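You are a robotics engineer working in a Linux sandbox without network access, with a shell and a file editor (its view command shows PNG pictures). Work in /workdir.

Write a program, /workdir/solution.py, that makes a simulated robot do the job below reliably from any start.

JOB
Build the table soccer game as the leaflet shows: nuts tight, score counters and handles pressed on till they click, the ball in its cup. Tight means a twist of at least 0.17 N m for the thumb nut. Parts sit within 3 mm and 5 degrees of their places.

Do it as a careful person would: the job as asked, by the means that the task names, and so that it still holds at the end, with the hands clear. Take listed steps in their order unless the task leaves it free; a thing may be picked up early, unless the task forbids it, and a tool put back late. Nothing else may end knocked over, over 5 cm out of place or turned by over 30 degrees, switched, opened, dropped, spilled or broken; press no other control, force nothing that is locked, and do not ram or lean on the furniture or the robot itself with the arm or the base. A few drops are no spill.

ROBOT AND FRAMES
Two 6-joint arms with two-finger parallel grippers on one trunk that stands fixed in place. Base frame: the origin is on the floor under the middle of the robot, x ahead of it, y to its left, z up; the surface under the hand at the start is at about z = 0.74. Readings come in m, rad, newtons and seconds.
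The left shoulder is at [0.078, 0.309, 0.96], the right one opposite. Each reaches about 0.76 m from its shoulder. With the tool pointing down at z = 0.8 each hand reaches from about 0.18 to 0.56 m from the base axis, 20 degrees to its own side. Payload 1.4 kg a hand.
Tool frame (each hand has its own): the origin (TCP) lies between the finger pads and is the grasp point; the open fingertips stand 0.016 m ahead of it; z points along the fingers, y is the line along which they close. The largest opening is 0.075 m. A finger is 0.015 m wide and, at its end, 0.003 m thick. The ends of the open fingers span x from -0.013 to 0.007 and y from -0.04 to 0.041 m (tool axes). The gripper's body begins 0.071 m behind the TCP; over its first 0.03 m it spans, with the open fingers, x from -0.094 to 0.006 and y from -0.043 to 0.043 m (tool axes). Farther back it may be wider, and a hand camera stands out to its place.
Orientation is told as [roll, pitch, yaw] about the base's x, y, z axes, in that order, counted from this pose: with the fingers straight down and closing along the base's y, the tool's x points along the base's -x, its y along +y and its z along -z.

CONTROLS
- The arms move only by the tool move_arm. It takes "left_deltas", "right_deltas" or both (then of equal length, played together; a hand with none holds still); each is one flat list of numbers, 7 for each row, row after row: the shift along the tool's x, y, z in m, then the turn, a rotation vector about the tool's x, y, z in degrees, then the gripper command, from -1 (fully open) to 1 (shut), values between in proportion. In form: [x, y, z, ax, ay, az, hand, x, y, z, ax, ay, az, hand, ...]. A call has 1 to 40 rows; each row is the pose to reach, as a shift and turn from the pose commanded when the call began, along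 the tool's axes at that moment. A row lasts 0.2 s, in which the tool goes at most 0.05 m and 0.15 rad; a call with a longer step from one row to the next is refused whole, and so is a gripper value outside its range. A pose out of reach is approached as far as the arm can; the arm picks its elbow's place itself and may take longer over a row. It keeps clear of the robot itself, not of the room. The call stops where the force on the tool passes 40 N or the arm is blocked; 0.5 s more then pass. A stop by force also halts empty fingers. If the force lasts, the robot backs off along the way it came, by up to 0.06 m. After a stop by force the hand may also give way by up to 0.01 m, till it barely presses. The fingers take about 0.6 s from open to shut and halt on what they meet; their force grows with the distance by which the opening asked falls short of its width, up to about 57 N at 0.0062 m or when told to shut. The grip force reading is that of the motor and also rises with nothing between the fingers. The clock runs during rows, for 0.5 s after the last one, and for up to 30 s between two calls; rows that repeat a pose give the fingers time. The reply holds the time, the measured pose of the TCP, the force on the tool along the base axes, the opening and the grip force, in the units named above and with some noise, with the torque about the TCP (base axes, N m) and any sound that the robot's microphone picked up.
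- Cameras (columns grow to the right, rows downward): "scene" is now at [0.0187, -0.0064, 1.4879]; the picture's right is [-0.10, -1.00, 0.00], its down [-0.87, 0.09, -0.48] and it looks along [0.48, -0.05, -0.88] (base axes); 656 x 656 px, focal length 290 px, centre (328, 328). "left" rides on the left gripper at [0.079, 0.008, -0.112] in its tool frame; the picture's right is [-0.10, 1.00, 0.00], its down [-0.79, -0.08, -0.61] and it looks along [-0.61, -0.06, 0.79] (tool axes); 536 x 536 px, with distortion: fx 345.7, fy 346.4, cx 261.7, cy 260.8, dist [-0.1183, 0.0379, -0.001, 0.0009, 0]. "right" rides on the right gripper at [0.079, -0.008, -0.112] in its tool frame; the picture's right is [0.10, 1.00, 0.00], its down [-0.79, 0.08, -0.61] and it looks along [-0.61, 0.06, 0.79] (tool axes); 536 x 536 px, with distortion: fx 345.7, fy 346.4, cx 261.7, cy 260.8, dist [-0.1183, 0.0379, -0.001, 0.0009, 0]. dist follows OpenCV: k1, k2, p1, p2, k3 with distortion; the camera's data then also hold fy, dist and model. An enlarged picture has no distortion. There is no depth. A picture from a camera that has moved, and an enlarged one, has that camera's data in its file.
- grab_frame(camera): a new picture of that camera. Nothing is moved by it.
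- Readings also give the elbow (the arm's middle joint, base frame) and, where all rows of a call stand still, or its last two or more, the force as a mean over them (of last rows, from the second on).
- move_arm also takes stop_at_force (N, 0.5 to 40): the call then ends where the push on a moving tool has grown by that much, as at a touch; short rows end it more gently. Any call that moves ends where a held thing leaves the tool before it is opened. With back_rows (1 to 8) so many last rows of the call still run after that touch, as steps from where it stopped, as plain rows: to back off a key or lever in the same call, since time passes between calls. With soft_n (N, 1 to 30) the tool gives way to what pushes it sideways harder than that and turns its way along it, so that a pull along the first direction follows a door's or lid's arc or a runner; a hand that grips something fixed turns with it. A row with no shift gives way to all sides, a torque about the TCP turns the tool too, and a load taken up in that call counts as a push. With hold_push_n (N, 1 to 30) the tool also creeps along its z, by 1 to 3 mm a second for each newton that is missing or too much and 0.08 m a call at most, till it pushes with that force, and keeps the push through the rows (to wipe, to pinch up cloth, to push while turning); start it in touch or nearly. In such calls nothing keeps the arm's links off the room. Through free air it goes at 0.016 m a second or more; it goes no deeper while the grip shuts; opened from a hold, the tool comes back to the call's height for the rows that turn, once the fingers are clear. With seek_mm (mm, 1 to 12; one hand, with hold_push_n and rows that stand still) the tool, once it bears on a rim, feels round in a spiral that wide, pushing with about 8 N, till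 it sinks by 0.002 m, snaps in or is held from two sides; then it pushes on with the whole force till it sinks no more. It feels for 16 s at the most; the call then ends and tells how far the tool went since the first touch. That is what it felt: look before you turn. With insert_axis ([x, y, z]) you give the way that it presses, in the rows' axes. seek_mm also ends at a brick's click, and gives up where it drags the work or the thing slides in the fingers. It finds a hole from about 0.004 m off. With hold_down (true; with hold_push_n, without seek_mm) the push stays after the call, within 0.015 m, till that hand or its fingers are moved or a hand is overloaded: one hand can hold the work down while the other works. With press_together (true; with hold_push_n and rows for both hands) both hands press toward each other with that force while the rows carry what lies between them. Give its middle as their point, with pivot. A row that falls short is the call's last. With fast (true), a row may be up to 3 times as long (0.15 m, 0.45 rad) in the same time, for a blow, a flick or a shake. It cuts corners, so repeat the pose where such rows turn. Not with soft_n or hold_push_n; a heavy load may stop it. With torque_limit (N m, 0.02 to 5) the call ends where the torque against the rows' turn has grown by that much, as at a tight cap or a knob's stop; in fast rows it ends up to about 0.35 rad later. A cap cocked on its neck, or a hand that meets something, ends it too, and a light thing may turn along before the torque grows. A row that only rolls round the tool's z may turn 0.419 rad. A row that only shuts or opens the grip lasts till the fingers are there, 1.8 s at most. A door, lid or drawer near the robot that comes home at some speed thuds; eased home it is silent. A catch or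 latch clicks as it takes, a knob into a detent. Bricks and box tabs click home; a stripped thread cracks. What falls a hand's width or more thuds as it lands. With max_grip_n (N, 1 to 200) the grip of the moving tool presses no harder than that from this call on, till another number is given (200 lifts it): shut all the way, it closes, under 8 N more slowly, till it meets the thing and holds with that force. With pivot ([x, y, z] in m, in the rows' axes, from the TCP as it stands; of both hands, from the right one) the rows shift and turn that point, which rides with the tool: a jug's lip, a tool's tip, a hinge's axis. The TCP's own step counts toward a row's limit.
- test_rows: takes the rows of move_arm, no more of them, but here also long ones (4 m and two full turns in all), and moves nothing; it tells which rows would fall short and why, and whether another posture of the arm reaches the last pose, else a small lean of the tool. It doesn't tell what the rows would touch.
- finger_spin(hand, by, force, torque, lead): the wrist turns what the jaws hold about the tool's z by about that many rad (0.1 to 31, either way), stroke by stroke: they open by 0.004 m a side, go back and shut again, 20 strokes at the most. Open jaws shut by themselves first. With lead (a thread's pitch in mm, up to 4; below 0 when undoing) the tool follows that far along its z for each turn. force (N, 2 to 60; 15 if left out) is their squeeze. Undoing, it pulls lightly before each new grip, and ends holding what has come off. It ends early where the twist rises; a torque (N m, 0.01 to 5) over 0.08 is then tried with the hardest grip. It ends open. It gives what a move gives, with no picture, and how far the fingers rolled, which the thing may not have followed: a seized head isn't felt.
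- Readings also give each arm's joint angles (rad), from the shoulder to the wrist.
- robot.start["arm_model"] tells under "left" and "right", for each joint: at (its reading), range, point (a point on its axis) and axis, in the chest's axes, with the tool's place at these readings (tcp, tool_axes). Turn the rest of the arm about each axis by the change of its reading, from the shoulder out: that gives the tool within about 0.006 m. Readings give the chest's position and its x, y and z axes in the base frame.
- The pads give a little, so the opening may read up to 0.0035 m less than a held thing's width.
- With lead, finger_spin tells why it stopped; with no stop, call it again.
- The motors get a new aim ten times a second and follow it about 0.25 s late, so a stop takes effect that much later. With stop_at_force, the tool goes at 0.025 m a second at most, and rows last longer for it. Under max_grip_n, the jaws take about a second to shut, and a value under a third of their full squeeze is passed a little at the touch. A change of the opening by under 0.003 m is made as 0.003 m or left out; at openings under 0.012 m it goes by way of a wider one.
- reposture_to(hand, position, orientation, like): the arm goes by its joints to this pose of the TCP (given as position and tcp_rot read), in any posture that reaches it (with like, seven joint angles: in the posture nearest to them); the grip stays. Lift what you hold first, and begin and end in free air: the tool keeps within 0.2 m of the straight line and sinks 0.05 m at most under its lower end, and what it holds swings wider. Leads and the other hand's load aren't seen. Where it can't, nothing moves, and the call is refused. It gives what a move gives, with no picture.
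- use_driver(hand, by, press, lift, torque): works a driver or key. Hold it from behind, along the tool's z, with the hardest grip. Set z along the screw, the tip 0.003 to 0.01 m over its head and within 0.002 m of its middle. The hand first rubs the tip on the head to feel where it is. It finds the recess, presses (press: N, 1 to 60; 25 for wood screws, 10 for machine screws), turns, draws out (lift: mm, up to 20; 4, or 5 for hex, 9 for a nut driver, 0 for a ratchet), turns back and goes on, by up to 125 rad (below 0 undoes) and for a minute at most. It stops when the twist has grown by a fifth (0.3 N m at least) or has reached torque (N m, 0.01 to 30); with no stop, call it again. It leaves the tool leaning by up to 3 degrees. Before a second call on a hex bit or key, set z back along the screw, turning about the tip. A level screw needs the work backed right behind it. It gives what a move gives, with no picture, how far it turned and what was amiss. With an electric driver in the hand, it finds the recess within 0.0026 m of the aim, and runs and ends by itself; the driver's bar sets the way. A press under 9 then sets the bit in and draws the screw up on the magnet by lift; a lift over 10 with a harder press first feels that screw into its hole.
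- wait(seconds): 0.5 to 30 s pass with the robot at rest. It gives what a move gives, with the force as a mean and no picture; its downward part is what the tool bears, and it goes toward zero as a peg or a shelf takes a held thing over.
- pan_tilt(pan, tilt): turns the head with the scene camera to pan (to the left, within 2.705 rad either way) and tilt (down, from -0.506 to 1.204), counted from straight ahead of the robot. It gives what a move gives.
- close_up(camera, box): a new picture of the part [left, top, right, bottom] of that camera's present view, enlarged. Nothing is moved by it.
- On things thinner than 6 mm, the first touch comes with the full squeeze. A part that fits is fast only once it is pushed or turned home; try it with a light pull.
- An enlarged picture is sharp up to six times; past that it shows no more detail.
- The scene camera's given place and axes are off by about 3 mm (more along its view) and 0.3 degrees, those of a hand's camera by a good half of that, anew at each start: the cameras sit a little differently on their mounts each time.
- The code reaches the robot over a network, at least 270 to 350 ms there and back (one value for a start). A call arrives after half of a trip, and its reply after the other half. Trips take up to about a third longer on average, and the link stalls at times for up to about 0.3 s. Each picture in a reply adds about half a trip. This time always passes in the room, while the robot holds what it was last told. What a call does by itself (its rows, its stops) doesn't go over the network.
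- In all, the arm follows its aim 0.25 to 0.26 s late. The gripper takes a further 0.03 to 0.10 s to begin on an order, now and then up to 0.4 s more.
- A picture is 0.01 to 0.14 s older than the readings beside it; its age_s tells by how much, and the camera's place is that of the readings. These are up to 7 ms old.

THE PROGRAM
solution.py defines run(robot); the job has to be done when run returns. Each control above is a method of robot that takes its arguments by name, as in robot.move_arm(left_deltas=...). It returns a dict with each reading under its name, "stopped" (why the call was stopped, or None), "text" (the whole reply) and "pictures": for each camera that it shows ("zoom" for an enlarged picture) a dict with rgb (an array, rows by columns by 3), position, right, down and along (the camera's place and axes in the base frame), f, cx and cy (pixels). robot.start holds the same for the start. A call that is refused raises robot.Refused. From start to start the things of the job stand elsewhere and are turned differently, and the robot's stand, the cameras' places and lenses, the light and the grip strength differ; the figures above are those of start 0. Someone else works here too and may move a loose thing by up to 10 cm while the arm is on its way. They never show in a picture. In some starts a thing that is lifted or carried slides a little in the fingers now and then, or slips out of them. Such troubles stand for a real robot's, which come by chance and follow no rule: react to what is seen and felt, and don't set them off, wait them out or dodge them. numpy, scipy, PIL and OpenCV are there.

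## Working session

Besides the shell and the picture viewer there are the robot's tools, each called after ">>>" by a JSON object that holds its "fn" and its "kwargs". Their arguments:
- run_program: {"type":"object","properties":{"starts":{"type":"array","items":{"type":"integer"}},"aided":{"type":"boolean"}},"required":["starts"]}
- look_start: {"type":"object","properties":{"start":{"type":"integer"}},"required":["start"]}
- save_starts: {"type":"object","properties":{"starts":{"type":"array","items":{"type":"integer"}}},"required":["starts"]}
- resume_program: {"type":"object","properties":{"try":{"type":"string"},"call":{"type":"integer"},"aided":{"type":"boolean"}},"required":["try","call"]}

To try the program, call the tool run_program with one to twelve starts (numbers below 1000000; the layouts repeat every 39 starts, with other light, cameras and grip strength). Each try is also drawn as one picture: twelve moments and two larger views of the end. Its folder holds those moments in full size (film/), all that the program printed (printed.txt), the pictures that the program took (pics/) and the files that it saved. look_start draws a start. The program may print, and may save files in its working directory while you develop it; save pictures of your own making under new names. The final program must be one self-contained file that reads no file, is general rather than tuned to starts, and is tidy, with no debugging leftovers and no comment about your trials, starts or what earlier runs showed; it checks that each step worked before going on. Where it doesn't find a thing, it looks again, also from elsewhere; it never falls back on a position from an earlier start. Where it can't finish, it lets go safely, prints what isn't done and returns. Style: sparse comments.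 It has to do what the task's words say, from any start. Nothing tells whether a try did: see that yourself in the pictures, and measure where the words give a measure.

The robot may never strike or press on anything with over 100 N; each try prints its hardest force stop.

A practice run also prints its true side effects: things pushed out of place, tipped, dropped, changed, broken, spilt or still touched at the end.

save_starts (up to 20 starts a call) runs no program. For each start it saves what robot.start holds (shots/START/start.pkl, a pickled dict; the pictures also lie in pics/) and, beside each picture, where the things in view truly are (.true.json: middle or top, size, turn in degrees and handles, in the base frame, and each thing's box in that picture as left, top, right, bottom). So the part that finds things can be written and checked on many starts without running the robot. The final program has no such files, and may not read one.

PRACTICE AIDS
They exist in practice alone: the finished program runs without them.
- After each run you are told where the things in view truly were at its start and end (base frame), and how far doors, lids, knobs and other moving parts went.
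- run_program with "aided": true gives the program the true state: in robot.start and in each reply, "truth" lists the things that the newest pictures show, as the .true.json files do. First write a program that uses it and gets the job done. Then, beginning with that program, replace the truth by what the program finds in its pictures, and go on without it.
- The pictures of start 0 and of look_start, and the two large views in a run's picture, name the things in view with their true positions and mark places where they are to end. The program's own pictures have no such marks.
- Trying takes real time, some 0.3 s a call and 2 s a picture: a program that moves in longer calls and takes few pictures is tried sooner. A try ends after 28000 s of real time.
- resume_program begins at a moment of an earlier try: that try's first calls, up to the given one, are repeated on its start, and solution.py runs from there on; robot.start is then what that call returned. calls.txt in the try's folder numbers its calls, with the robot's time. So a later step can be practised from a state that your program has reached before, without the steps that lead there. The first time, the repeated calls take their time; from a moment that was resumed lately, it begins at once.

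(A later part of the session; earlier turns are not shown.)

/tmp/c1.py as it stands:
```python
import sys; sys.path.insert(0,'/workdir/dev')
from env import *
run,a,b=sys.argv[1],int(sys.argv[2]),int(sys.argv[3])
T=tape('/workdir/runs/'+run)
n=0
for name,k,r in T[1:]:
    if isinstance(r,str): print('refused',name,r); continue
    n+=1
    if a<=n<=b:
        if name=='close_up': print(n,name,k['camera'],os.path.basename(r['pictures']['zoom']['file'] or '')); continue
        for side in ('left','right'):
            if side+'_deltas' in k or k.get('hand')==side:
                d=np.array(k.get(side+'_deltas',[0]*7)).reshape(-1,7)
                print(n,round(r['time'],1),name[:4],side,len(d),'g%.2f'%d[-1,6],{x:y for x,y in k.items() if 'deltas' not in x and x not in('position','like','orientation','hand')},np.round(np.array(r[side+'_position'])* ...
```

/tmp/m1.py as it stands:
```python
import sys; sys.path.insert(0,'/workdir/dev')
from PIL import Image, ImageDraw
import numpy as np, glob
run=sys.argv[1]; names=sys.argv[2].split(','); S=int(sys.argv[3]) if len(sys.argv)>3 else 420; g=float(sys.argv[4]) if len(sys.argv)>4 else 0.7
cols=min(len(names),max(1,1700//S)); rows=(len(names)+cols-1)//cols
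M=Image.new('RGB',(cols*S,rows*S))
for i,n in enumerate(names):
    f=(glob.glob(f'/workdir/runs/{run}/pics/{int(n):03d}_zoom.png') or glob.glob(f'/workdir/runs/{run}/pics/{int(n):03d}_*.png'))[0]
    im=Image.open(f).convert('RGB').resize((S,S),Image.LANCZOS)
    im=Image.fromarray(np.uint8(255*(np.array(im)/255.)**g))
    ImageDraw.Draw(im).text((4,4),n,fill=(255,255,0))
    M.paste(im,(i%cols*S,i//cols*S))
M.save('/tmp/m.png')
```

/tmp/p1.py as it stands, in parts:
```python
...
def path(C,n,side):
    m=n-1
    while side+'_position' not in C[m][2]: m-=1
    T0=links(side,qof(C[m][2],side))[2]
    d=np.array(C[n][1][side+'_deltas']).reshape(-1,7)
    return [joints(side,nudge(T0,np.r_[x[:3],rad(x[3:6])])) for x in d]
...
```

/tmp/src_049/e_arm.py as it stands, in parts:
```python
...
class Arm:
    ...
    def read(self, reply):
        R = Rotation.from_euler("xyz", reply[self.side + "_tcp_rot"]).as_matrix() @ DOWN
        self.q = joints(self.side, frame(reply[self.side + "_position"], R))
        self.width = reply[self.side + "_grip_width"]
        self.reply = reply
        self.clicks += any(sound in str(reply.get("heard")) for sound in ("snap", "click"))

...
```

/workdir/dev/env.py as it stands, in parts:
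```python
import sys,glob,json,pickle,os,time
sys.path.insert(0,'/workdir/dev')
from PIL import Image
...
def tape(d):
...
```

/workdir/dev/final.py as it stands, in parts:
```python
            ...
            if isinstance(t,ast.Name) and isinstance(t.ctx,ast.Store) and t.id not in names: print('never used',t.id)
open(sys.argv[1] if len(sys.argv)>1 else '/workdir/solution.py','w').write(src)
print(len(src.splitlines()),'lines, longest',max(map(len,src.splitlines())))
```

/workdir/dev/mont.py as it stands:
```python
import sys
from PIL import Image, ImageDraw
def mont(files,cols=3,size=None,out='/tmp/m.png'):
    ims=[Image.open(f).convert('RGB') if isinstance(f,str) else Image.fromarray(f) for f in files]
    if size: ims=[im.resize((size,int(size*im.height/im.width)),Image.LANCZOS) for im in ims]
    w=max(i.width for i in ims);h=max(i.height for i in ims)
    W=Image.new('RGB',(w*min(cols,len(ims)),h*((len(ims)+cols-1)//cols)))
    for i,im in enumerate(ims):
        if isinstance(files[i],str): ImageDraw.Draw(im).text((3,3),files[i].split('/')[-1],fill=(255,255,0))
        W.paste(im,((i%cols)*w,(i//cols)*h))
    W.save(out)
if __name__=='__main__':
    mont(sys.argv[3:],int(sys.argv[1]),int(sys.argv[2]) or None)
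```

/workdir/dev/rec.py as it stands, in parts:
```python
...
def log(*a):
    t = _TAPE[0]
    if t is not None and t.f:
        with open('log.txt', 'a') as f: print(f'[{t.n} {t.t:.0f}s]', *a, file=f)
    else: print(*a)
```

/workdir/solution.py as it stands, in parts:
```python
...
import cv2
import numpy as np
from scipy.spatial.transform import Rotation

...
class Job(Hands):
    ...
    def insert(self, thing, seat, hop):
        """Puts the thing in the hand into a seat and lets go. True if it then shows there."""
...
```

```bash
cd /workdir; sed -n 284,345p runs/049_start27/log.txt | sed 's/array//g; s/  */ /g; s/\(\.[0-9][0-9]\)[0-9]*/\1/g; s/\[ /[/g' | cut -c1-150; OMP_NUM_THREADS=1 python3 /tmp/c1.py 049_start27 384 404 | cut -c1-200
```

```text
[374 812s] seated side rail [-0.78 0.21 -0.11 -0.18 0.04 -0.01] 0.87
[374 812s] DONE side rail
[374 812s] CHECKPOINT 374
[374 812s] route side rail 2 hops 6.5 left 10 checks [250. 210.] tilts 0.0 0.0
[377 820s] fit side rail [2.03 0.41 -0.27 -0. -0.06 0.08] 0.72 = 0.52 1 64
[381 828s] fit side rail [1.22 2.65 0.28 -0.03 -0.08 0.4 ] 0.84 = 0.71 1 75
[381 828s] hover [2.78 -0.49 0.18 -0.18 0.49 0.51]
[382 834s] at grasp [-0.18 -0.67 -0.74 0.1 0.19 0.05]
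[384 837s] width 16.9 18.00 [0.51 -0.84 -0.54 0.03 0.41 0.22]
[386 844s] fit side rail [-0.63 -0.03 0.66 -0. -0.16 0.15] 0.88 = 0.77 1 48
[387 847s] laid [-1.49 -2.95 -0.73 -0.49 0.45 -0.14]
[390 851s] route side rail 1 hops 3.1 right 6 checks [383.04 -297.85] tilts 7.0 7.0
[393 863s] fit side rail [-2.51 -1.85 -1.14 -0.52 0.5 -0.12] 0.86 = 0.74 1 137
[397 870s] fit side rail [0.14 -0.25 -0.35 0.05 -0.03 0.07] 0.84 = 0.71 1 79
[397 870s] hover [-0.59 -0.26 -1.6 0.07 0.01 0.02]
[398 876s] at grasp [0.42 0.68 -0.61 -0.04 0.06 -0.08]
[400 878s] width 16.9 18.00 [0.19 0.17 -0.25 0.09 0. -0.02]
[401 882s] STOPPED move_arm stopped in row 11 (right hand): the held thing left the tool; the commanded pose is now the measured one
[403 884s] TROUBLE the side rail was dropped
[414 903s] offer side rail [303.37 141.2 746. ] 78 0.2 0.2 False
[418 911s] offer side rail [303.52 142.68 746. ] 78 0.21 0.21 False
[422 921s] fit side rail [-0.01 0.29 6.04 -0.16 0.07 0.04] 0.6 = 0.36 1 83
[422 921s] found side rail [303.24 142.73 752.04] 78 0.21
[425 929s] fit case [2.28 -2.14 -0.21 0.13 -0.42 0.14] 0.98 = 0.96 1 642
[425 929s] route side rail 1 hops 2.9 right 6 checks [380.51 -296.3 ] tilts 0.0 0.0
[427 936s] fit side rail [0.36 0.58 -0.15 0.08 -0.07 -0.11] 0.61 = 0.37 1 60
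[431 943s] fit side rail [1.14 0.77 -0.26 -0.01 -0.15 0.45] 0.59 = 0.35 1 32
[431 943s] hover [0.13 0.39 -2. 0.09 -0.02 0.45]
[432 949s] at grasp [1.16 0.25 0.09 0.15 -0.12 -0.14]
[434 951s] width 11.2 18.00 [1.6 -0.02 -0.04 0.09 -0.01 -0.14]
[444 970s] offer side rail [301.02 142.33 746. ] 78 0.18 0.18 False
[450 982s] offer side rail [300.98 141.69 746. ] 78 0.18 0.18 False
[462 1012s] offer side rail [300.98 141.69 746. ] 78 0.18 0.18 False
[466 1023s] fit side rail [0.27 1.04 5.47 -0.43 0.56 -0.23] 0.6 = 0.36 1 120
[466 1023s] found side rail [300.01 142.16 751.47] 78 0.18
[466 1023s] route side rail 1 hops 4.1 right 42 checks [380.51 -296.3 ] tilts 0.0 0.0
[469 1033s] fit side rail [-0.08 -0.45 -0.15 0. -0.08 -0.16] 0.59 = 0.35 1 38
[473 1040s] fit side rail [0.22 1.09 -0.24 0.04 -0.14 0.39] 0.6 = 0.37 1 49
[473 1040s] hover [-0.27 -0.42 -2. -0.02 0.13 0.44]
[474 1046s] at grasp [0.33 -0.21 -0.94 0.06 0.05 0. ]
[476 1048s] width 11.1 18.00 [0.7 -0.37 -1.06 0.06 0.16 -0. ]
[486 1067s] offer side rail [299.26 142.96 746. ] 78 0.17 0.17 False
[492 1079s] offer side rail [299.26 142.96 746. ] 78 0.18 0.18 False
[504 1108s] offer side rail [299.26 142.96 746. ] 78 0.18 0.18 False
[508 1118s] fit side rail [0.65 -4.8 -6.66 0.44 0.62 0.09] 0.59 = 0.35 1 87
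[508 1118s] found side rail [304.1 142.58 739.34] 78 0.18
[554 1222s] TROUBLE a side rail was not found
[557 1233s] fit case [0.09 -0.3 0.35 -0.16 -0.42 0.01] 0.98 = 0.97 1 639
[557 1233s] route side rail 1 hops 5.3 right 54 checks [380.37 -296.03] tilts 0.0 0.0
[559 1240s] fit side rail [0.08 0.98 -0.2 -0.01 -0.04 -0.06] 0.54 = 0.32 0.9 34
[563 1247s] fit side rail [1.81 6.28 -0.02 0.79 -0.07 0.33] 0.64 = 0.41 1 49
[563 1247s] hover [2.63 -5.78 -0.14 0.96 0.11 0.33]
[564 1253s] at grasp [-0.39 0.17 -3.35 -0.04 -0.1 -0.2 ]
[565 1255s] at grasp again [-0.5 0.07 -3.03 0.07 -0.1 -0.2 ]
[567 1257s] width 11.5 18.00 [-0.5 -0.92 -3.35 0.19 -0.1 -0.09]
[577 1276s] offer side rail [296.76 143.5 746. ] 78 0.17 0.17 False
[583 1288s] offer side rail [296.76 143.5 746. ] 78 0.17 0.17 False
[595 1315s] offer side rail [296.76 143.5 746. ] 78 0.17 0.17 False
[599 1326s] fit side rail [-2.97 -0.04 -1.7 -0.3 0.2 0.33] 0.6 = 0.36 1 79
[599 1326s] found side rail [296.17 140.59 744.3 ] 78 0.17
[647 1437s] TROUBLE a side rail was not found
[650 1449s] fit case [0.04 0.08 0.51 -0.2 -0.45 -0.01] 0.98 = 0.96 1 643
384 836.8 move left 1 g1.00 {} [314. 192. 759.] [1. 0. 0.] F [0.0, -0.8, 0.9] w 0.0169 51.2  
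385 844.0 move left 31 g1.00 {} [251. 288. 779.] [ -1.   2. -91.] F [-0.8, -0.6, 0.2] w 0.0169 50.3  
386 close_up left 436_zoom.png
387 846.7 move left 7 g1.00 {} [251. 285. 759.] [ -1.   2. -91.] F [-1.5, 1.3, 8.5] w 0.0169 50.9  
388 848.0 move left 2 g1.00 {} [251. 286. 760.] [ -1.   2. -91.] F [-0.3, 0.2, 2.9] w 0.0169 51.0  
389 849.4 move left 1 g0.09 {} [251. 286. 760.] [ -1.   2. -91.] F [-0.2, 0.0, 0.9] w 0.034 0.0  
390 851.4 move left 6 g0.09 {} [254. 286. 795.] [ -0.   2. -91.] F [-0.3, -0.8, -0.9] w 0.034 0.1  
391 857.1 move left 21 g0.09 {} [283. 424. 971.] [ 1.  1. -1.] F [-1.1, -0.7, -1.4] w 0.034 0.1  
392 863.0 move right 25 g-1.00 {} [244. 156. 830.] [ -2. -10.  92.] F [0.9, 0.5, 0.9] w 0.075 0.0  
393 close_up right 443_zoom.png
394 864.9 move right 1 g0.09 {} [244. 156. 828.] [ -2. -10.  92.] F [-0.1, -1.6, 0.9] w 0.034 0.0  
395 866.5 move right 4 g0.09 {} [242. 159. 793.] [ -2. -10.  92.] F [0.1, 0.2, 1.0] w 0.034 0.0  
396 870.0 move right 13 g0.09 {} [242. 159. 784.] [ -2. -10.  92.] F [-0.5, 0.0, 0.9] w 0.034 0.1  
397 close_up right 447_zoom.png
398 876.2 move right 24 g0.09 {} [241. 158. 767.] [ -2. -10.  92.] F [0.7, 0.6, 1.0] w 0.034 0.1  
399 877.3 move right 1 g1.00 {'max_grip_n': 57} [241. 158. 767.] [ -2. -10.  92.] F [-0.6, -0.6, 0.3] w 0.0169 50.7  
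400 878.5 move right 1 g1.00 {} [241. 158. 766.] [ -2. -10.  92.] F [-0.8, -0.7, 1.4] w 0.0169 51.4  
401 882.0 move right 29 g1.00 {} [345.  44. 841.] [ -2. -10.  73.] F [-0.3, -0.2, 0.0] w 0.0 38.4  stopped in row 11 (right hand): the held thing left the tool
402 883.0 move right 1 g1.00 {} [345.  44. 841.] [ -2. -10.  73.] F [0.0, 0.5, 0.3] w 0.0 38.5  
403 884.1 move right 1 g1.00 {} [345.  44. 841.] [ -2. -10.  73.] F [-0.2, -0.2, 0.9] w 0.0 38.4  
404 885.1 move right 1 g1.00 {} [345.  44. 841.] [ -2. -10.  73.] F [-0.8, -0.6, -0.4] w 0.0 38.2  
```

```bash
cd /workdir; sed -n 1,150p runs/049_start29/log.txt | sed 's/array//g; s/  */ /g; s/\(\.[0-9][0-9]\)[0-9]*/\1/g; s/\[ /[/g' | cut -c1-130
```

```text
[65 147s] found side rail [401.59 -476.29] 5 0.6
[65 147s] found thumb nut [497.25 -11.44] 0 0.59
[65 147s] found handle [341.86 59.1 ] 8 0.57
[65 147s] found thumb nut [309.63 -18.05] 0 0.56
[65 147s] found thumb nut [330.59 122.85] 0 0.55
[65 147s] found handle [514.91 106.76] 23 0.55
[65 147s] found goal [275.88 -317.03] 0 0.54
[65 147s] found thumb nut [306.96 217.09] 0 0.54
[65 147s] found ball [231.81 -292.33] 0 0.53
[65 147s] found side rail [496.02 198.04] 6 0.5
[65 147s] found handle [425.12 -1.29] 166 0.48
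[65 147s] found ring [453.53 -320.3 ] 0 0.47
[65 147s] found red score counter [617.36 116.61] 84 0.41
[65 147s] found handle [276.05 51.06] 9 0.37
[65 147s] found goal [297.81 -385.05] -90 0.36
[65 147s] found blue score counter [625.21 1.69] -95 0.34
[65 147s] CHECKPOINT 65
[65 147s] route goal 1 hops 2.0 right 4 checks [271.45 -153.04] tilts 0.0 0.0
[65 147s] route goal 1 hops 2.9 right 4 checks [271.45 -153.04] tilts 7.0 7.0
[68 164s] fit goal [2.33 -0.87 -0.02 0.03 0.06 0.17] 0.85 = 0.47 1.52 111
[68 164s] face goal -1.0 False
[68 164s] route goal 1 hops 2.0 right 4 checks [271.45 -153.04] tilts 0.0 0.0
[68 164s] route goal 1 hops 2.9 right 4 checks [271.45 -153.04] tilts 7.0 7.0
[70 170s] fit goal [-0.71 1.11 0.19 -0.22 0.09 0.23] 0.93 = 0.57 1.52 87
[74 177s] fit goal [-0.45 -0.74 -0.12 0.38 0.01 -0.01] 0.95 = 0.59 1.52 100
[74 177s] hover [0.61 1.28 0.26 0.17 -0.25 0.04]
[75 183s] at grasp [-0.52 -0.85 0.22 0.06 0.39 -0.19]
[77 186s] width 29.4 30.0 [-0.42 -0.66 0.31 -0.06 0.39 -0.19]
[78 189s] STOPPED move_arm stopped in row 8 (right hand): the held thing left the tool; the commanded pose is now the measured one
[80 191s] TROUBLE the goal was dropped
[90 206s] offer goal [332.24 -313.44 760. ] 17 0.37 0.37 False
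[90 206s] found goal [332.24 -313.44 760. ] 17 0.37
[92 214s] fit case [1.17 1.08 0.15 -0.05 -0.26 0.25] 0.98 = 0.96 1 816
[92 214s] route goal 1 hops 2.8 right 4 checks [272.62 -152.64] tilts 7.0 7.0
[94 220s] fit goal [1.13 1.57 -0.18 -0.11 -1. -0.98] 0.89 = 0.52 1.52 103
[94 220s] face goal 1.0 True
[94 220s] route goal 1 hops 2.0 right 4 checks [272.62 -152.64] tilts 0.0 0.0
[94 220s] route goal 3 hops 22.6 right 234 checks [445. -405.] tilts 45.0 45.0
[96 228s] fit goal [0.7 -0.76 0.07 -0.11 -0.53 0.44] 0.97 = 0.61 1.52 94
[100 236s] fit goal [0.5 -0.55 0.01 -0.03 -0.26 0.1 ] 0.95 = 0.6 1.52 101
[100 236s] hover [0.37 -1.05 -0.79 0.34 -0.3 0.04]
[101 242s] at grasp [0.35 0.29 0.16 0.1 -0.1 0.26]
[104 246s] width 29.6 30.0 [1.13 0.67 0.14 0.1 0.12 0.08]
[107 252s] fit case [-0.51 0.2 -0.08 0.03 -0.33 -0.08] 0.95 = 0.9 1 689
[107 252s] fit goal [0.14 1.53 -2.7 1.46 0.05 -0.19] 0.9 = 0.53 1.52 133
[110 258s] fit case [-0.28 0.19 0.08 0. 0.25 0.03] 0.95 = 0.91 1 667
[110 258s] fit goal [0.09 1.63 -2.82 1.51 0.2 -0.44] 0.92 = 0.56 1.52 132
[110 258s] peck 0 sunk -2.4 track [-0.12 -0.37 0.63] off [-0.53 0.55 46.44 -0.02 0.59 -0.31]
[113 263s] fit case [-0.27 0.25 0.1 -0.03 -0.02 0.05] 0.94 = 0.89 1 632
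[113 263s] fit goal [0.09 1.68 -2.76 1.57 0.09 -0.43] 0.93 = 0.56 1.52 132
[113 263s] peck 8 sunk 7.7 track [0.13 -0.4 -7.86] off [-0.75 0.71 36.29 0.37 -0.02 -0.22]
[113 263s] slide 36.3 [-0.75 0.71 36.29 0.37 -0.02 -0.22]
[114 268s] slide 1.0 [0.03 0.59 0.96 0.14 0.05 0.05]
[119 273s] fit case [0.84 -1.97 0.46 0.06 -0.04 -0.34] 0.95 = 0.9 1 740
[119 273s] fit goal [-0.12 0.67 0.9 1.36 0.77 0.56] 0.9 = 0.53 1.52 118
[119 273s] fit goal [-0.25 1.27 2.02 1.53 1. 0.57] 0.9 = 0.53 1.52 119
[119 273s] seated goal [-0.12 0.67 0.9 1.36 0.77 0.56] 0.9
[119 273s] DONE goal
[119 273s] CHECKPOINT 119
[119 273s] stand goal 9.4 [370. -190.] 15 [16.1 0.11]
[119 273s] route ball 1 hops 3.3 right 10 checks [265. -390.] tilts 0.0 0.0
[121 285s] fit ball [3.05 -1.28 0.11 -0.04 -0.02 0. ] 0.98 = 0.96 1 38
[125 294s] fit ball [0.64 1.45 -0.27 0.03 0.02 0. ] 0.96 = 0.93 1 35
[125 294s] hover [-1.61 -1.61 0.27 -0.03 -0.1 -0. ]
[126 301s] at grasp [1.35 -0.29 -0.38 0.22 -0.02 -0.18]
[128 304s] width 21.0 22.0 [2.04 -0.57 0.12 0.34 0.15 -0.18]
[130 312s] fit ball [0.38 -0.69 0.32 0.6 0.01 0.04] 0.89 = 0.8 1 16
[131 314s] laid [0.19 -0.37 -0.25 -0.03 -0.04 0.36]
[134 319s] route goal 1 hops 11.8 right 76 checks [340. -405.] tilts 45.0 45.0
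[136 326s] fit goal [1.2 -1.01 0.2 -0.25 -0.73 0.3 ] 0.98 = 0.63 1.52 133
[138 329s] ["right hand out of reach, approached as far as the arm can: row 3 (row 3: the arm would meet the robot's body; short b
[139 330s] ["right hand out of reach, approached as far as the arm can: row 1 (row 1: the arm would meet the robot's body; short b
[140 330s] fit goal [0.31 0.17 0.23 0.06 -0.15 0.13] 0.9 = 0.53 1.52 110
[140 330s] hover [-10.81 -1.39 -8.03 -0.35 -0.01 -0.08]
[141 332s] ["right hand out of reach, approached as far as the arm can: row 1 (row 1: the arm would meet the robot's body; short b
[142 332s] fit goal [0.11 -0.08 0.03 0.08 -0.21 -0.13] 0.9 = 0.53 1.52 110
[142 332s] hover [-10.56 -1.26 -8.02 -0.21 -0.21 -0.04]
[143 334s] ["right hand out of reach, approached as far as the arm can: row 1 (row 1: the arm would meet the robot's body; short b
[144 334s] fit goal [0.11 0.08 0.03 -0.06 0.06 0.1 ] 0.9 = 0.53 1.52 110
[144 334s] hover [-10.45 -1.2 -8.17 -0.34 -0.13 -0.07]
[145 335s] ["right hand out of reach, approached as far as the arm can: row 1 (row 1: the arm would meet the robot's body; short b
[146 335s] fit goal [-0.06 -0.05 0.02 -0. -0.07 -0.04] 0.89 = 0.52 1.52 109
[146 335s] hover [-10.32 -1.1 -8.1 -0.32 -0.19 -0.04]
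[147 337s] ["right hand out of reach, approached as far as the arm can: row 1 (row 1: the arm would meet the robot's body; short b
[148 337s] fit goal [-0.02 0.04 -0.04 0.02 -0.06 0.01] 0.89 = 0.52 1.52 109
[148 337s] hover [-10.17 -1.01 -8.11 -0.32 -0.24 -0.06]
[149 339s] ["right hand out of reach, approached as far as the arm can: row 1 (row 1: the arm would meet the robot's body; short b
[150 339s] fit goal [-0.02 -0.05 0.05 0.01 0.13 -0.04] 0.9 = 0.53 1.52 111
[150 339s] hover [-10.16 -0.89 -8.09 -0.29 -0.1 -0.04]
[151 341s] ["right hand out of reach, approached as far as the arm can: row 1 (row 1: the arm would meet the robot's body; short b
[151 341s] at grasp [-28.22 -0.9 -26.96 -0.25 -0.13 0.02]
[160 354s] offer goal [333.22 -312.32 760. ] 16 0.61 0.61 False
[160 354s] found goal [333.22 -312.32 760. ] 16 0.61
[160 354s] route goal 1 hops 13.0 right 76 checks [340. -405.] tilts 45.0 45.0
[162 362s] fit goal [-0.07 0.74 0.42 -0.31 -0.61 0.18] 1.0 = 0.65 1.52 137
[164 365s] ["right hand out of reach, approached as far as the arm can: row 4 (row 4: the arm would meet the robot's body; short b
[165 366s] ["right hand out of reach, approached as far as the arm can: row 1 (row 1: the arm would meet the robot's body; short b
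[166 366s] fit goal [0.3 -0.07 -0.04 0.07 -0.15 -0.05] 0.9 = 0.53 1.52 110
[166 366s] hover [-10.08 0.06 -7.73 -0.28 -0.13 0.23]
[167 368s] ["right hand out of reach, approached as far as the arm can: row 1 (row 1: the arm would meet the robot's body; short b
[168 368s] fit goal [0.01 0.03 0.06 0.01 -0.04 -0. ] 0.9 = 0.53 1.52 110
[168 368s] hover [-9.92 0.13 -7.76 -0.28 -0.15 0.22]
[169 370s] ["right hand out of reach, approached as far as the arm can: row 1 (row 1: the arm would meet the robot's body; short b
[170 370s] fit goal [0.03 0. -0.02 0.01 0.02 -0.05] 0.9 = 0.53 1.52 111
[170 370s] hover [-9.8 0.19 -7.82 -0.23 -0.12 0.25]
[171 371s] ["right hand out of reach, approached as far as the arm can: row 1 (row 1: the arm would meet the robot's body; short b
[172 371s] fit goal [0.04 -0.05 0.01 0.02 -0.04 -0.04] 0.9 = 0.53 1.52 110
[172 371s] hover [-9.69 0.27 -7.75 -0.19 -0.15 0.26]
[173 373s] ["right hand out of reach, approached as far as the arm can: row 1 (row 1: the arm would meet the robot's body; short b
[174 373s] fit goal [0. -0.02 -0.05 0.03 -0.05 -0.05] 0.9 = 0.53 1.52 110
[174 373s] hover [-9.53 0.31 -7.77 -0.13 -0.19 0.28]
[175 375s] ["right hand out of reach, approached as far as the arm can: row 1 (row 1: the arm would meet the robot's body; short b
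[176 375s] fit goal [0.02 0.03 0.09 -0.07 0.16 0.12] 0.9 = 0.53 1.52 110
[176 375s] hover [-9.51 0.31 -7.81 -0.27 -0.01 0.24]
[177 376s] ["right hand out of reach, approached as far as the arm can: row 1 (row 1: the arm would meet the robot's body; short b
[177 376s] at grasp [-27.57 0.15 -26.83 -0.3 0.01 0.3 ]
[186 390s] offer goal [333.08 -313.68 760. ] 16 0.57 0.57 False
[186 390s] found goal [333.08 -313.68 760. ] 16 0.57
[186 390s] route goal 1 hops 14.2 right 76 checks [340. -405.] tilts 45.0 45.0
[188 397s] fit goal [0.38 -0.35 0.31 -0.23 -0.72 0.04] 0.99 = 0.64 1.52 135
[190 401s] ["right hand out of reach, approached as far as the arm can: row 3 (row 3: the arm would meet the robot's body; short b
[191 402s] ["right hand out of reach, approached as far as the arm can: row 1 (row 1: the arm would meet the robot's body; short b
[192 402s] fit goal [0.31 -0.76 0.13 0.05 -0.33 -0.17] 0.9 = 0.54 1.52 112
[192 402s] hover [-11.19 -1.86 -8.07 -0.09 -0.27 0.15]
[193 403s] ["right hand out of reach, approached as far as the arm can: row 1 (row 1: the arm would meet the robot's body; short b
[194 403s] fit goal [0.12 0.02 0.02 -0. -0.08 -0.02] 0.9 = 0.53 1.52 111
[194 403s] hover [-10.97 -1.78 -8.22 -0.09 -0.34 0.16]
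[195 405s] ["right hand out of reach, approached as far as the arm can: row 1 (row 1: the arm would meet the robot's body; short b
[196 405s] fit goal [0.07 -0.17 -0.12 0. 0.04 -0.03] 0.9 = 0.53 1.52 111
[196 405s] hover [-10.01 -1.35 -8.28 -0.08 -0.25 0.19]
[197 407s] ["right hand out of reach, approached as far as the arm can: row 1 (row 1: the arm would meet the robot's body; short b
[198 407s] fit goal [-0.05 0.04 0.03 -0.01 -0.06 0.04] 0.89 = 0.52 1.52 109
[198 407s] hover [-9.89 -1.3 -8.25 -0.11 -0.3 0.17]
[199 409s] ["right hand out of reach, approached as far as the arm can: row 1 (row 1: the arm would meet the robot's body; short b
[200 409s] fit goal [-0.05 0.04 -0.12 0.07 -0.03 -0.11] 0.88 = 0.51 1.52 106
[200 409s] hover [-9.81 -1.18 -8.12 0.01 -0.32 0.2 ]
[201 410s] ["right hand out of reach, approached as far as the arm can: row 1 (row 1: the arm would meet the robot's body; short b
[202 410s] fit goal [0.01 0.06 0.03 -0.07 0. 0.15] 0.89 = 0.52 1.52 109
[202 410s] hover [-9.73 -1.16 -8.2 -0.15 -0.31 0.14]
[203 412s] ["right hand out of reach, approached as far as the arm can: row 1 (row 1: the arm would meet the robot's body; short b
[203 412s] at grasp [-27.46 -1.15 -27.02 -0.19 -0.28 0.15]
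[212 426s] offer goal [333.08 -313.04 760. ] 16 0.59 0.59 False
[212 426s] found goal [333.08 -313.04 760. ] 16 0.59
[212 426s] route goal 1 hops 15.4 right 76 checks [340. -405.] tilts 45.0 45.0
[214 433s] fit goal [0.22 0.68 0.38 -0.3 -0.64 0.25] 0.99 = 0.64 1.52 135
[216 436s] ["right hand out of reach, approached as far as the arm can: row 3 (row 3: the arm would meet the robot's body; short b
[217 437s] ["right hand out of reach, approached as far as the arm can: row 1 (row 1: the arm would meet the robot's body; short b
[218 437s] fit goal [0.5 -0.56 0.04 0.11 -0.18 -0.22] 0.9 = 0.53 1.52 111
[218 437s] hover [-10.39 -0.57 -7.68 -0.1 -0.13 0.05]
[219 439s] ["right hand out of reach, approached as far as the arm can: row 1 (row 1: the arm would meet the robot's body; short b
```

```bash
cd /workdir; cat src/a_kin.py; sed -n '/^\[13[89] /p' runs/049_start29/log.txt | cut -c1-400; OMP_NUM_THREADS=1 python3 /tmp/c1.py 049_start29 134 152 | cut -c1-200; python3 /tmp/m1.py 049_start29 $(OMP_NUM_THREADS=1 python3 /tmp/c1.py 049_start29 88 142 | grep close_up | awk '{print $4}' | cut -d_ -f1 | sed -n '1p;2p;4p;5p;18p;19p;20p;21p' | paste -sd,)
```

```text
# ---------------------------------------------------------------- arm geometry

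BASE = {"left": np.array([0.06, 0.3, 0.96]), "right": np.array([0.06, -0.3, 0.96])}
SHOULDER, UPPER, FORE, BEND, WRIST = 0.02, 0.264, 0.2522, 0.24, 0.0738
HAND = np.array([0.0443, 0.0, 0.1664])
LOW = np.array([-2.5, -1.53, BEND, -1.535, -1.535, -2.059])
HIGH = np.array([2.5, 2.05, 3.05, 1.535, 1.535, 2.059])
# Spheres round one half of the hand: centre and radius in mm, and whether they ride on the finger.
HULL = np.array([(6, 3, 14, 33, 1), (10, 29, -31, 20, 1), (-34, 5, -24, 41, 1), (18, 61, -52, 0, 1), (-89, 23, -60, 36, 1),
                 (-80, 24, -82, 51, 0), (-18, 14, -73, 54, 0), (144, 34, -114, 2, 0), (99, 32, -47, 0, 0), (-22, 0, -183, 74, 0)])


def joints(side, T):
    """Joint angles for tool poses; the elbow's falls below its limit where they are out of reach."""
    R = T[..., :3, :3]
    d = T[..., :3, 3] - R @ HAND - BASE[side]
    a = np.arctan2(d[..., 1], d[..., 0])
    ca, sa = np.cos(a)[..., None], np.sin(a)[..., None]
    R = R @ DOWN
    m0, m1, m2 = ca * R[..., 0, :] + sa * R[..., 1, :], ca * R[..., 1, :] - sa * R[..., 0, :], R[..., 2, :]
    pitch = np.arctan2(m0[..., 2], m2[..., 2])
    r = np.hypot(d[..., 0], d[..., 1]) - SHOULDER + WRIST * np.sin(pitch)
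    z = d[..., 2] + WRIST * np.cos(pitch)
    k = (r * r + z * z - UPPER ** 2 - FORE ** 2) / (2 * UPPER * FORE)
    e = np.arccos(np.clip(k, -1, 1))
    lift = np.arctan2(r, z) - np.arctan2(FORE * np.sin(e), UPPER + FORE * np.cos(e))
    return np.stack([a, lift, e + BEND - np.maximum(k - 1, 0), np.pi + pitch - lift - e - BEND,
                     -np.arcsin(np.clip(m1[..., 2], -1, 1)), np.arctan2(m1[..., 0], m1[..., 1])], -1)


def links(side, q):
    """The joints' axes and places, and the tool's pose."""
    A = turn(Z * q[0])
    out, across = A[:, 0], A[:, 1]
    shoulder = BASE[side] + SHOULDER * out
    elbow = shoulder + UPPER * (np.sin(q[1]) * out + np.cos(q[1]) * Z)
    fore = q[1] + q[2] - BEND
    wrist = elbow + FORE * (np.sin(fore) * out + np.cos(fore) * Z)
    P = A @ turn(Y * (q[1] + q[2] + q[3] - np.pi))
    centre = wrist - WRIST * P[:, 2]
    R = P @ turn(X * q[4]) @ turn(Z * q[5]) @ DOWN
    axes = np.array([Z, across, across, across, P[:, 0], -R[:, 2]])
    return axes, np.array([BASE[side], shoulder, elbow, wrist, centre, centre]), frame(centre + R @ HAND, R)


def weight_torques(axes, at, T):
    masses = [(1, 1.2, (at[1] + at[2]) / 2), (2, 1.0, (at[2] + at[3]) / 2), (3, 0.8, (at[3] + at[4]) / 2),
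              (5, 0.8, put(T, (-0.04, 0, -0.11)))]
    return sum(np.sum(np.cross(p - at, -9.8 * m * Z) * axes, 1) * (np.arange(6) <= i) for i, m, p in masses)


def spacing(side, q, opening):
    """For each posture: how far the hand and its camera stay from the plate and the column that carry the arm."""
    swing, lift, elbow, wrist = q.T[:4, :, None]
    fore, pitch = lift + elbow - BEND, lift + elbow + wrist - np.pi
    R = Rotation.from_euler("YXZ", np.c_[pitch, q[:, 4:]]).as_matrix() @ DOWN
    centres, aside = R @ (HAND + HULL[:, :3] * MM * [1, 0, 1]).T, HULL[:, 1] * MM + np.outer(opening, HULL[:, 4]) / 2
    out, across, up = np.concatenate([centres + s * R[..., 1:2] * aside[:, None] for s in (1, -1)], 2).swapaxes(0, 1)
    out = out + SHOULDER + UPPER * np.sin(lift) + FORE * np.sin(fore) - WRIST * np.sin(pitch)
    z = up + BASE[side][2] + UPPER * np.cos(lift) + FORE * np.cos(fore) - WRIST * np.cos(pitch)
    x = BASE[side][0] + out * np.cos(swing) - across * np.sin(swing)
    plate = norm(np.maximum([x - 0.13, np.abs(z - 0.824) - 0.031], 0), axis=0)
    column = norm(np.maximum([np.hypot(out, across) - 0.032, z - 1.055], 0), axis=0)
    return (np.minimum(plate, column) - np.tile(HULL[:, 3], 2) * MM).min(1)
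[138 329s] ["right hand out of reach, approached as far as the arm can: row 3 (row 3: the arm would meet the robot's body; short by 0.004 m and 0.0 rad)"]
[139 330s] ["right hand out of reach, approached as far as the arm can: row 1 (row 1: the arm would meet the robot's body; short by 0.006 m and 0.035 rad)"]
134 318.8 move right 5 g-0.01 {} [ 268. -384.  798.] [  1.  -1. -60.] F [0.6, 0.1, -1.2] w 0.038 0.1  
135 325.9 move right 26 g-1.00 {} [ 327. -319.  835.] [  1. -46.  17.] F [0.6, -0.3, 1.4] w 0.075 0.0  
136 close_up right 170_zoom.png
137 327.6 move right 1 g-1.00 {} [ 327. -319.  835.] [  1. -46.  17.] F [-0.7, -1.1, 1.5] w 0.075 0.1  
138 329.2 move right 4 g-1.00 {} [ 318. -316.  815.] [  1. -45.  16.] F [0.1, -1.1, 1.6] w 0.075 0.1  
139 330.3 move right 13 g-1.00 {} [ 318. -316.  814.] [  1. -45.  16.] F [0.2, 0.1, 1.3] w 0.075 0.2  
140 close_up right 175_zoom.png
141 332.0 move right 15 g-1.00 {} [ 318. -316.  814.] [  1. -45.  16.] F [0.0, -0.3, 1.0] w 0.075 0.0  
142 close_up right 177_zoom.png
143 333.8 move right 17 g-1.00 {} [ 318. -316.  814.] [  1. -45.  16.] F [-0.2, -0.8, 0.3] w 0.075 0.0  
144 close_up right 179_zoom.png
145 335.4 move right 19 g-1.00 {} [ 318. -316.  814.] [  1. -45.  17.] F [-0.4, -1.5, 0.4] w 0.075 0.1  
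146 close_up right 181_zoom.png
147 337.2 move right 21 g-1.00 {} [ 318. -316.  814.] [  1. -45.  17.] F [-1.4, -0.1, 1.4] w 0.075 0.0  
148 close_up right 183_zoom.png
149 338.9 move right 23 g-1.00 {} [ 318. -316.  814.] [  1. -45.  17.] F [-0.7, 0.2, 1.4] w 0.075 0.0  
150 close_up right 185_zoom.png
151 340.7 move right 40 g-1.00 {} [ 318. -316.  814.] [  1. -45.  17.] F [-0.9, -0.5, 1.3] w 0.075 0.1  
152 342.0 move right 2 g-1.00 {} [ 318. -316.  814.] [  1. -45.  17.] F [0.4, -0.8, 0.6] w 0.075 0.0  
```

View /tmp/m.png

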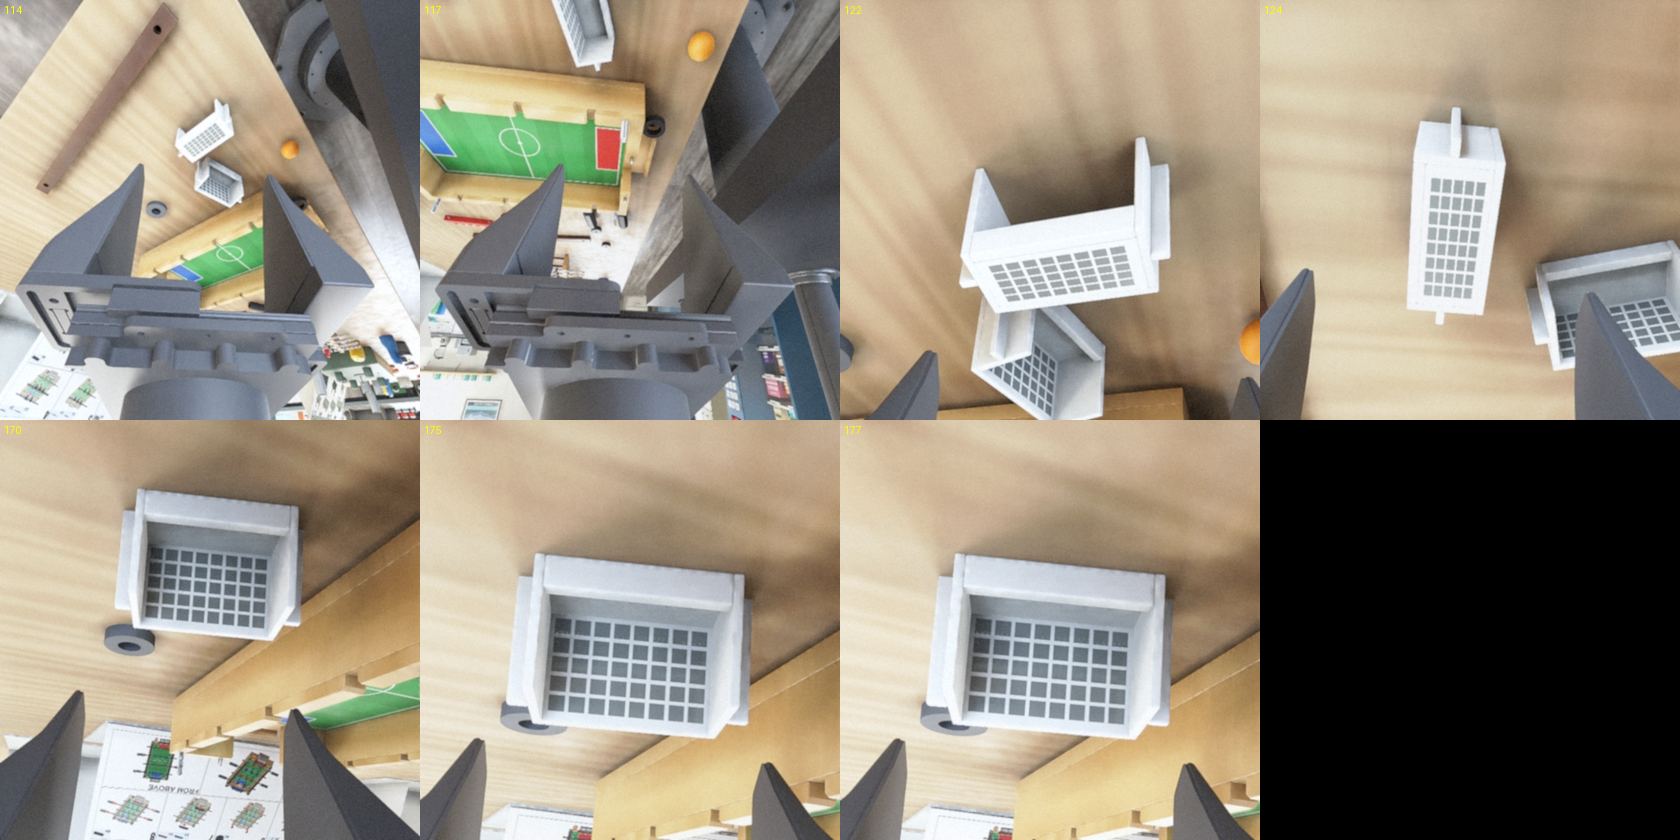

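```bash
cd /workdir; grep -c "the case is not where" runs/0[34]*/log.txt | grep -v ":0" | tr '\n' ' '; echo; cat > /tmp/s2.py <<'E'
import re,glob,numpy as np
# case jumps per nut stroke
for f in sorted(glob.glob('/workdir/runs/04[3-9]*/log.txt')):
    L=open(f).read().split('\n'); out=[]; n=0
    for i,l in enumerate(L):
        m=re.search(r'stroke (\d+) miss.*twist (\S+) slipped (\d) height (\S+)',l)
        if m:
            n+=1
            c=[x for x in L[i-3:i] if 'fit case' in x][-1]
            v=np.array(re.search(r'\[([^\]]*)\]',c.split('fit case')[1]).group(1).split(),float)
            if abs(v[5])>2: out.append(f"{l.split()[0][1:]}:s{m.group(1)} h{m.group(4)} tw{m.group(2)} yaw{v[5]:.0f}")
    if n: print(f.split('/')[3],n,out)
E
python3 /tmp/s2.py
```

```text
runs/040_start0/log.txt:1 runs/040_start1/log.txt:1 runs/042_start17/log.txt:1 runs/044_start23/log.txt:1 runs/044_start26/log.txt:1 runs/049_start31/log.txt:1 runs/049_start83/log.txt:3 
045_start26 11 []
048_start40 193 []
048_start44 43 []
048_start54 42 []
048_start55 45 []
048_start57 43 []
048_start58 43 []
048_start61 32 []
048_start62 43 []
048_start64 45 []
048_start65 43 []
049_start100 44 []
049_start27 43 []
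049_start28 43 []
049_start30 44 []
049_start31 49 []
049_start79 44 []
049_start80 42 ['728:s10 h0.9 tw0.49 yaw-4']
049_start83 12 ['510:s6 h3.8 tw-0.01 yaw-10', '541:s9 h2.0 tw0.01 yaw-4', '550:s10 h1.7 tw0.29 yaw-7']
049_start96 44 []
```

```bash
cd /workdir; cat > /tmp/s3.py <<'E'
import re,glob,numpy as np
# rails: tilt in the hand after the carry
for f in sorted(glob.glob('/workdir/runs/04[3-9]*/log.txt')):
    L=open(f).read().split('\n'); out=[]
    for i,l in enumerate(L):
        m=re.search(r'width (\S+) 18\.0',l)
        if m:
            c=[]
            for x in L[i+1:i+6]:
                if 'fit side rail' in x:
                    v=np.array(re.search(r'\[([^\]]*)\]',x.split('fit side rail')[1]).group(1).split(),float); c.append(f"{v[4]:.1f}({x.split(']')[2].split()[0]})")
                elif 'STOPPED' in x: c.append('DROP'); break
                elif c: break
            out.append(f"w{float(m.group(1)):.1f} "+'/'.join(c))
    print(f.split('/')[3],' | '.join(out))
E
python3 /tmp/s3.py; grep -h "seated side rail" runs/04[3-9]*/log.txt | awk '{print $NF}' | sort -n | tr '\n' ' '
```

```text
043_start11 
043_start3 
043_start4 
043_start7 w17.0 -1.1(0.9) | w17.0 -0.6(0.72)
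043_start9 
044_start18 w17.0 -0.7(0.81) | w17.0 0.6(0.89)
044_start19 w17.0 1.4(0.71) | w17.0 0.1(0.88) | w17.0 0.3(0.85)
044_start20 w17.0 -0.7(0.71) | w17.0 0.1(0.88) | w16.9 0.7(0.85)
044_start21 w0.0  | w17.2 -0.2(0.9) | w17.2 -0.1(0.79)
044_start22 w17.1 -0.2(0.92) | w17.1 -0.1(0.89)
044_start23 w17.2 0.0(0.9) | w17.0 0.5(0.67)/0.6(0.67)
044_start24 w17.1 1.0(0.75) | w16.9 -0.1(0.8)
044_start25 w16.8 0.4(0.79) | w17.1 -0.1(0.89) | w16.8 DROP | w16.8 -0.1(0.86)
044_start26 w17.2 0.6(0.82) | w17.0 -0.9(0.73)
044_start49 w16.8 -0.5(0.76) | w17.1 0.2(0.82)
045_start26 w24.0 DROP
047_start57 
047_start58 
047_start61 w17.0 0.0(0.92) | w17.0 0.0(0.94)
047_start62 
048_start40 w17.1 -0.3(0.82) | w17.1 -0.7(0.73) | w17.1 -1.0(0.23)/-1.5(0.23) | w17.1 -0.7(0.9) | w23.4  | w23.9  | w24.1  | w23.4  | w23.4  | w23.9  | w23.9  | w24.1  | w24.1 
048_start44 w16.9 -0.7(0.77) | w16.9 0.4(0.91) | w16.9 -0.9(0.66)/-1.1(0.66)
048_start54 w16.9 0.1(0.9) | w17.1 0.2(0.87) | w24.1  | w24.4  | w24.1 
048_start55 w17.1 0.9(0.85) | w17.1 0.7(0.71) | w16.9 -0.7(0.9) | w23.4  | w23.2  | w23.4 DROP
048_start57 w17.0 DROP | w17.0 0.6(0.8) | w17.3 0.4(0.84)
048_start58 w17.2 -0.6(0.84) | w17.2 -0.5(0.9) | w24.1 
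048_start61 w17.0 0.0(0.93) | w17.0 0.1(0.93) | w17.0 -0.5(0.89) | w17.0 -1.0(0.77) | w24.1 
048_start62 w17.0 0.3(0.78) | w17.0 0.0(0.93) | w17.3 -0.6(0.7)/-0.6(0.84)
048_start64 w16.9 0.1(0.71) | w16.9 -0.4(0.76) | w16.9 1.1(0.71) | w23.8 
048_start65 w16.8 0.6(0.79) | w17.0 -0.4(0.91) | w17.0 -1.2(0.61)/-1.5(0.62)
049_start100 w17.0 -0.1(0.92) | w17.0 -0.1(0.92) | w17.0 0.2(0.77) | w17.0 -0.7(0.85) | w23.6  | w24.2  | w24.2 DROP
049_start27 w17.1 0.5(0.76) | w16.9 -0.2(0.88) | w16.9 DROP | w11.2 0.6(0.6) | w11.1 0.6(0.59) | w11.5 0.2(0.6) | w11.4  | w11.2  | w11.5  | w11.4 -0.0(0.66) | w11.2  | w11.5  | w11.5 -0.2(0.64) | w11.5 
049_start28 w17.1 0.5(0.67)/2.5(0.69) | w17.1 0.6(0.86) | w17.1 -0.8(0.78) | w23.8  | w24.1 
049_start29 
049_start30 w17.1 -1.7(0.73) | w17.1 -0.4(0.92) | w16.9 0.8(0.86) | w23.8 
049_start31 w16.8 -1.7(0.74) | w17.2 0.3(0.85) | w17.2 0.4(0.46)/-14.5(0.77) | w18.2 0.3(0.45)/-3.1(0.44)
049_start79 w17.0 0.5(0.93) | w17.0 -0.0(0.9) | w24.0  | w23.4 
049_start80 w17.1 -0.6(0.82) | w17.3 -0.6(0.85)
049_start83 w17.0 -0.2(0.8) | w17.2 0.4(0.91) | w17.2 0.4(0.86)
049_start96 w17.2 0.3(0.68)/0.3(0.68) | w16.9 0.3(0.78) | w23.5 
0.56 0.58 0.6 0.6 0.65 0.66 0.71 0.72 0.74 0.74 0.75 0.75 0.77 0.78 0.78 0.78 0.8 0.8 0.82 0.82 0.82 0.83 0.83 0.83 0.83 0.84 0.84 0.84 0.84 0.85 0.85 0.85 0.86 0.86 0.86 0.87 0.87 0.87 0.87 0.88 0.88 0.88 0.88 0.89 0.89 0.89 0.89 0.91 0.91 0.92 0.92 0.92 0.92 0.92 0.92 0.92 0.93 0.94 0.96 0.96 0.97 
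```

```bash
cd /workdir; cat > /tmp/mk.py <<'E'
import sys; sys.path.insert(0,'/workdir/dev')
from env import *
T=tape('/workdir/runs/049_start83')
ok=[x for x in T[1:] if not isinstance(x[2],str)]
calls=[(n,ok[n-1][0],ok[n-1][1]) for n in range(501,563)]
open('/workdir/solution.py','w').write('import numpy as np\nCALLS='+repr(calls)+'''
def show(n,r):
    print(n,round(r.get('time',0),1),[(t['name'][:7],t.get('middle'),t.get('turned',t.get('turn'))) for t in r.get('truth',[]) if 'case' in t['name'] or 'nut' in t['name'] and t['middle'][2]>0.79])
def run(robot):
    first=True
    for n,name,k in CALLS:
        r=getattr(robot,name)(**k)
        if n in (506,507,508,536,543,544,546,548,550,551,552,558,560,561):
            r=robot.grab_frame(camera='scene')
            if first: print(r['truth'][0]); first=False
            show(n,r)
''')
E
OMP_NUM_THREADS=1 python3 /tmp/mk.py; python3 -m py_compile solution.py
```

```text
(no output)
```

>>> {"fn": "resume_program", "kwargs": {"try": "049_start83", "call": 500, "aided": true}}

```text
start 83: the program crashed; ended at 1087 s after 7 calls; force stops 0; side effects: kicker nut3 is still touched; picture: runs/050_start83/film.png
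truly, at the start (base frame, m): soccer game case middle [0.462, -0.141, 0.781], turned -92.0 degrees; red defense rod middle [0.402, 0.457, 0.776], turned -82.0 degrees; blue attack rod middle [0.39, 0.368, 0.776], turned -92.0 degrees; red attack rod middle [0.407, 0.502, 0.776], turned -92.0 degrees; blue defense rod middle [0.396, 0.412, 0.776], turned -82.0 degrees; goal middle [0.309, -0.321, 0.76], turned -96.0 degrees; side rail middle [0.628, 0.219, 0.746], turned -93.0 degrees; goal middle [0.366, -0.296, 0.76], turned -92.0 degrees; side rail middle [0.432, -0.43, 0.746], turned 101.0 degrees; small ball middle [0.505, -0.326, 0.751], turned -94.0 degrees; rod handle middle [0.258, 0.059, 0.75], turned 160.0 degrees; thumb nut middle [0.329, 0.24, 0.746], turned -158.0 degrees; rod handle middle [0.347, 0.062, 0.75], turned 23.0 degrees; thumb nut middle [0.662, 0.082, 0.746], turned -108.0 degrees; rod handle middle [0.417, 0.128, 0.75], turned 174.0 degrees; thumb nut middle [0.409, 0.204, 0.746], turned 10.0 degrees
truly, at the end (base frame, m): soccer game case middle [0.373, -0.19, 0.781], turned -73.0 degrees; red defense rod middle [0.275, -0.207, 0.785], turned -163.0 degrees; blue attack rod middle [0.345, -0.211, 0.785], turned -163.0 degrees; red attack rod middle [0.404, -0.168, 0.785], turned -163.0 degrees; blue defense rod middle [0.475, -0.174, 0.785], turned -163.0 degrees; side rail middle [0.4, -0.274, 0.804], turned 107.0 degrees; goal middle [0.521, -0.143, 0.774], turned -73.0 degrees; side rail middle [0.349, -0.103, 0.804], turned 107.0 degrees; small ball middle [0.505, -0.326, 0.751], turned -94.0 degrees; thumb nut middle [0.329, 0.24, 0.746], turned -158.0 degrees; rod handle middle [0.347, 0.062, 0.75], turned 23.0 degrees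; thumb nut middle [0.662, 0.082, 0.746], turned -108.0 degrees; rod handle middle [0.417, 0.128, 0.75], turned 174.0 degrees; thumb nut middle [0.409, 0.204, 0.746], turned 10.0 degrees; rod handle middle [0.484, 0.112, 0.75], turned 10.0 degrees; thumb nut middle [0.526, -0.235, 0.818], turned 90.0 degrees
{'name': 'soccer game case', 'centre': [0.373, -0.19, 0.781], 'size': [0.19, 0.351, 0.082], 'yaw': -73.0, 'tilt': 0, 'foot_top_z': [0.74, 0.821]}
Traceback (most recent call last):
  File "solution.py", line 12, in run
    show(n,r)
    ~~~~^^^^^
  File "solution.py", line 4, in show
    print(n,round(r.get('time',0),1),[(t['name'][:7],t.get('middle'),t.get('turned',t.get('turn'))) for t in r.get('truth',[]) if 'case' in t['name'] or 'nut' in t['name'] and t['middle'][2]>0.79])
                                                                                                                                                                                ~^^^^^^^^^^
KeyError: 'middle'
```

```bash
cd /workdir; sed -i "s/t.get('middle'),t.get('turned',t.get('turn')))/t['centre'],t['yaw'],t['tilt'])/; s/t\['middle'\]\[2\]/t['centre'][2]/" solution.py; tail -9 solution.py
```

```text
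    print(n,round(r.get('time',0),1),[(t['name'][:7],t['centre'],t['yaw'],t['tilt']) for t in r.get('truth',[]) if 'case' in t['name'] or 'nut' in t['name'] and t['centre'][2]>0.79])
def run(robot):
    first=True
    for n,name,k in CALLS:
        r=getattr(robot,name)(**k)
        if n in (506,507,508,536,543,544,546,548,550,551,552,558,560,561):
            r=robot.grab_frame(camera='scene')
            if first: print(r['truth'][0]); first=False
            show(n,r)
```

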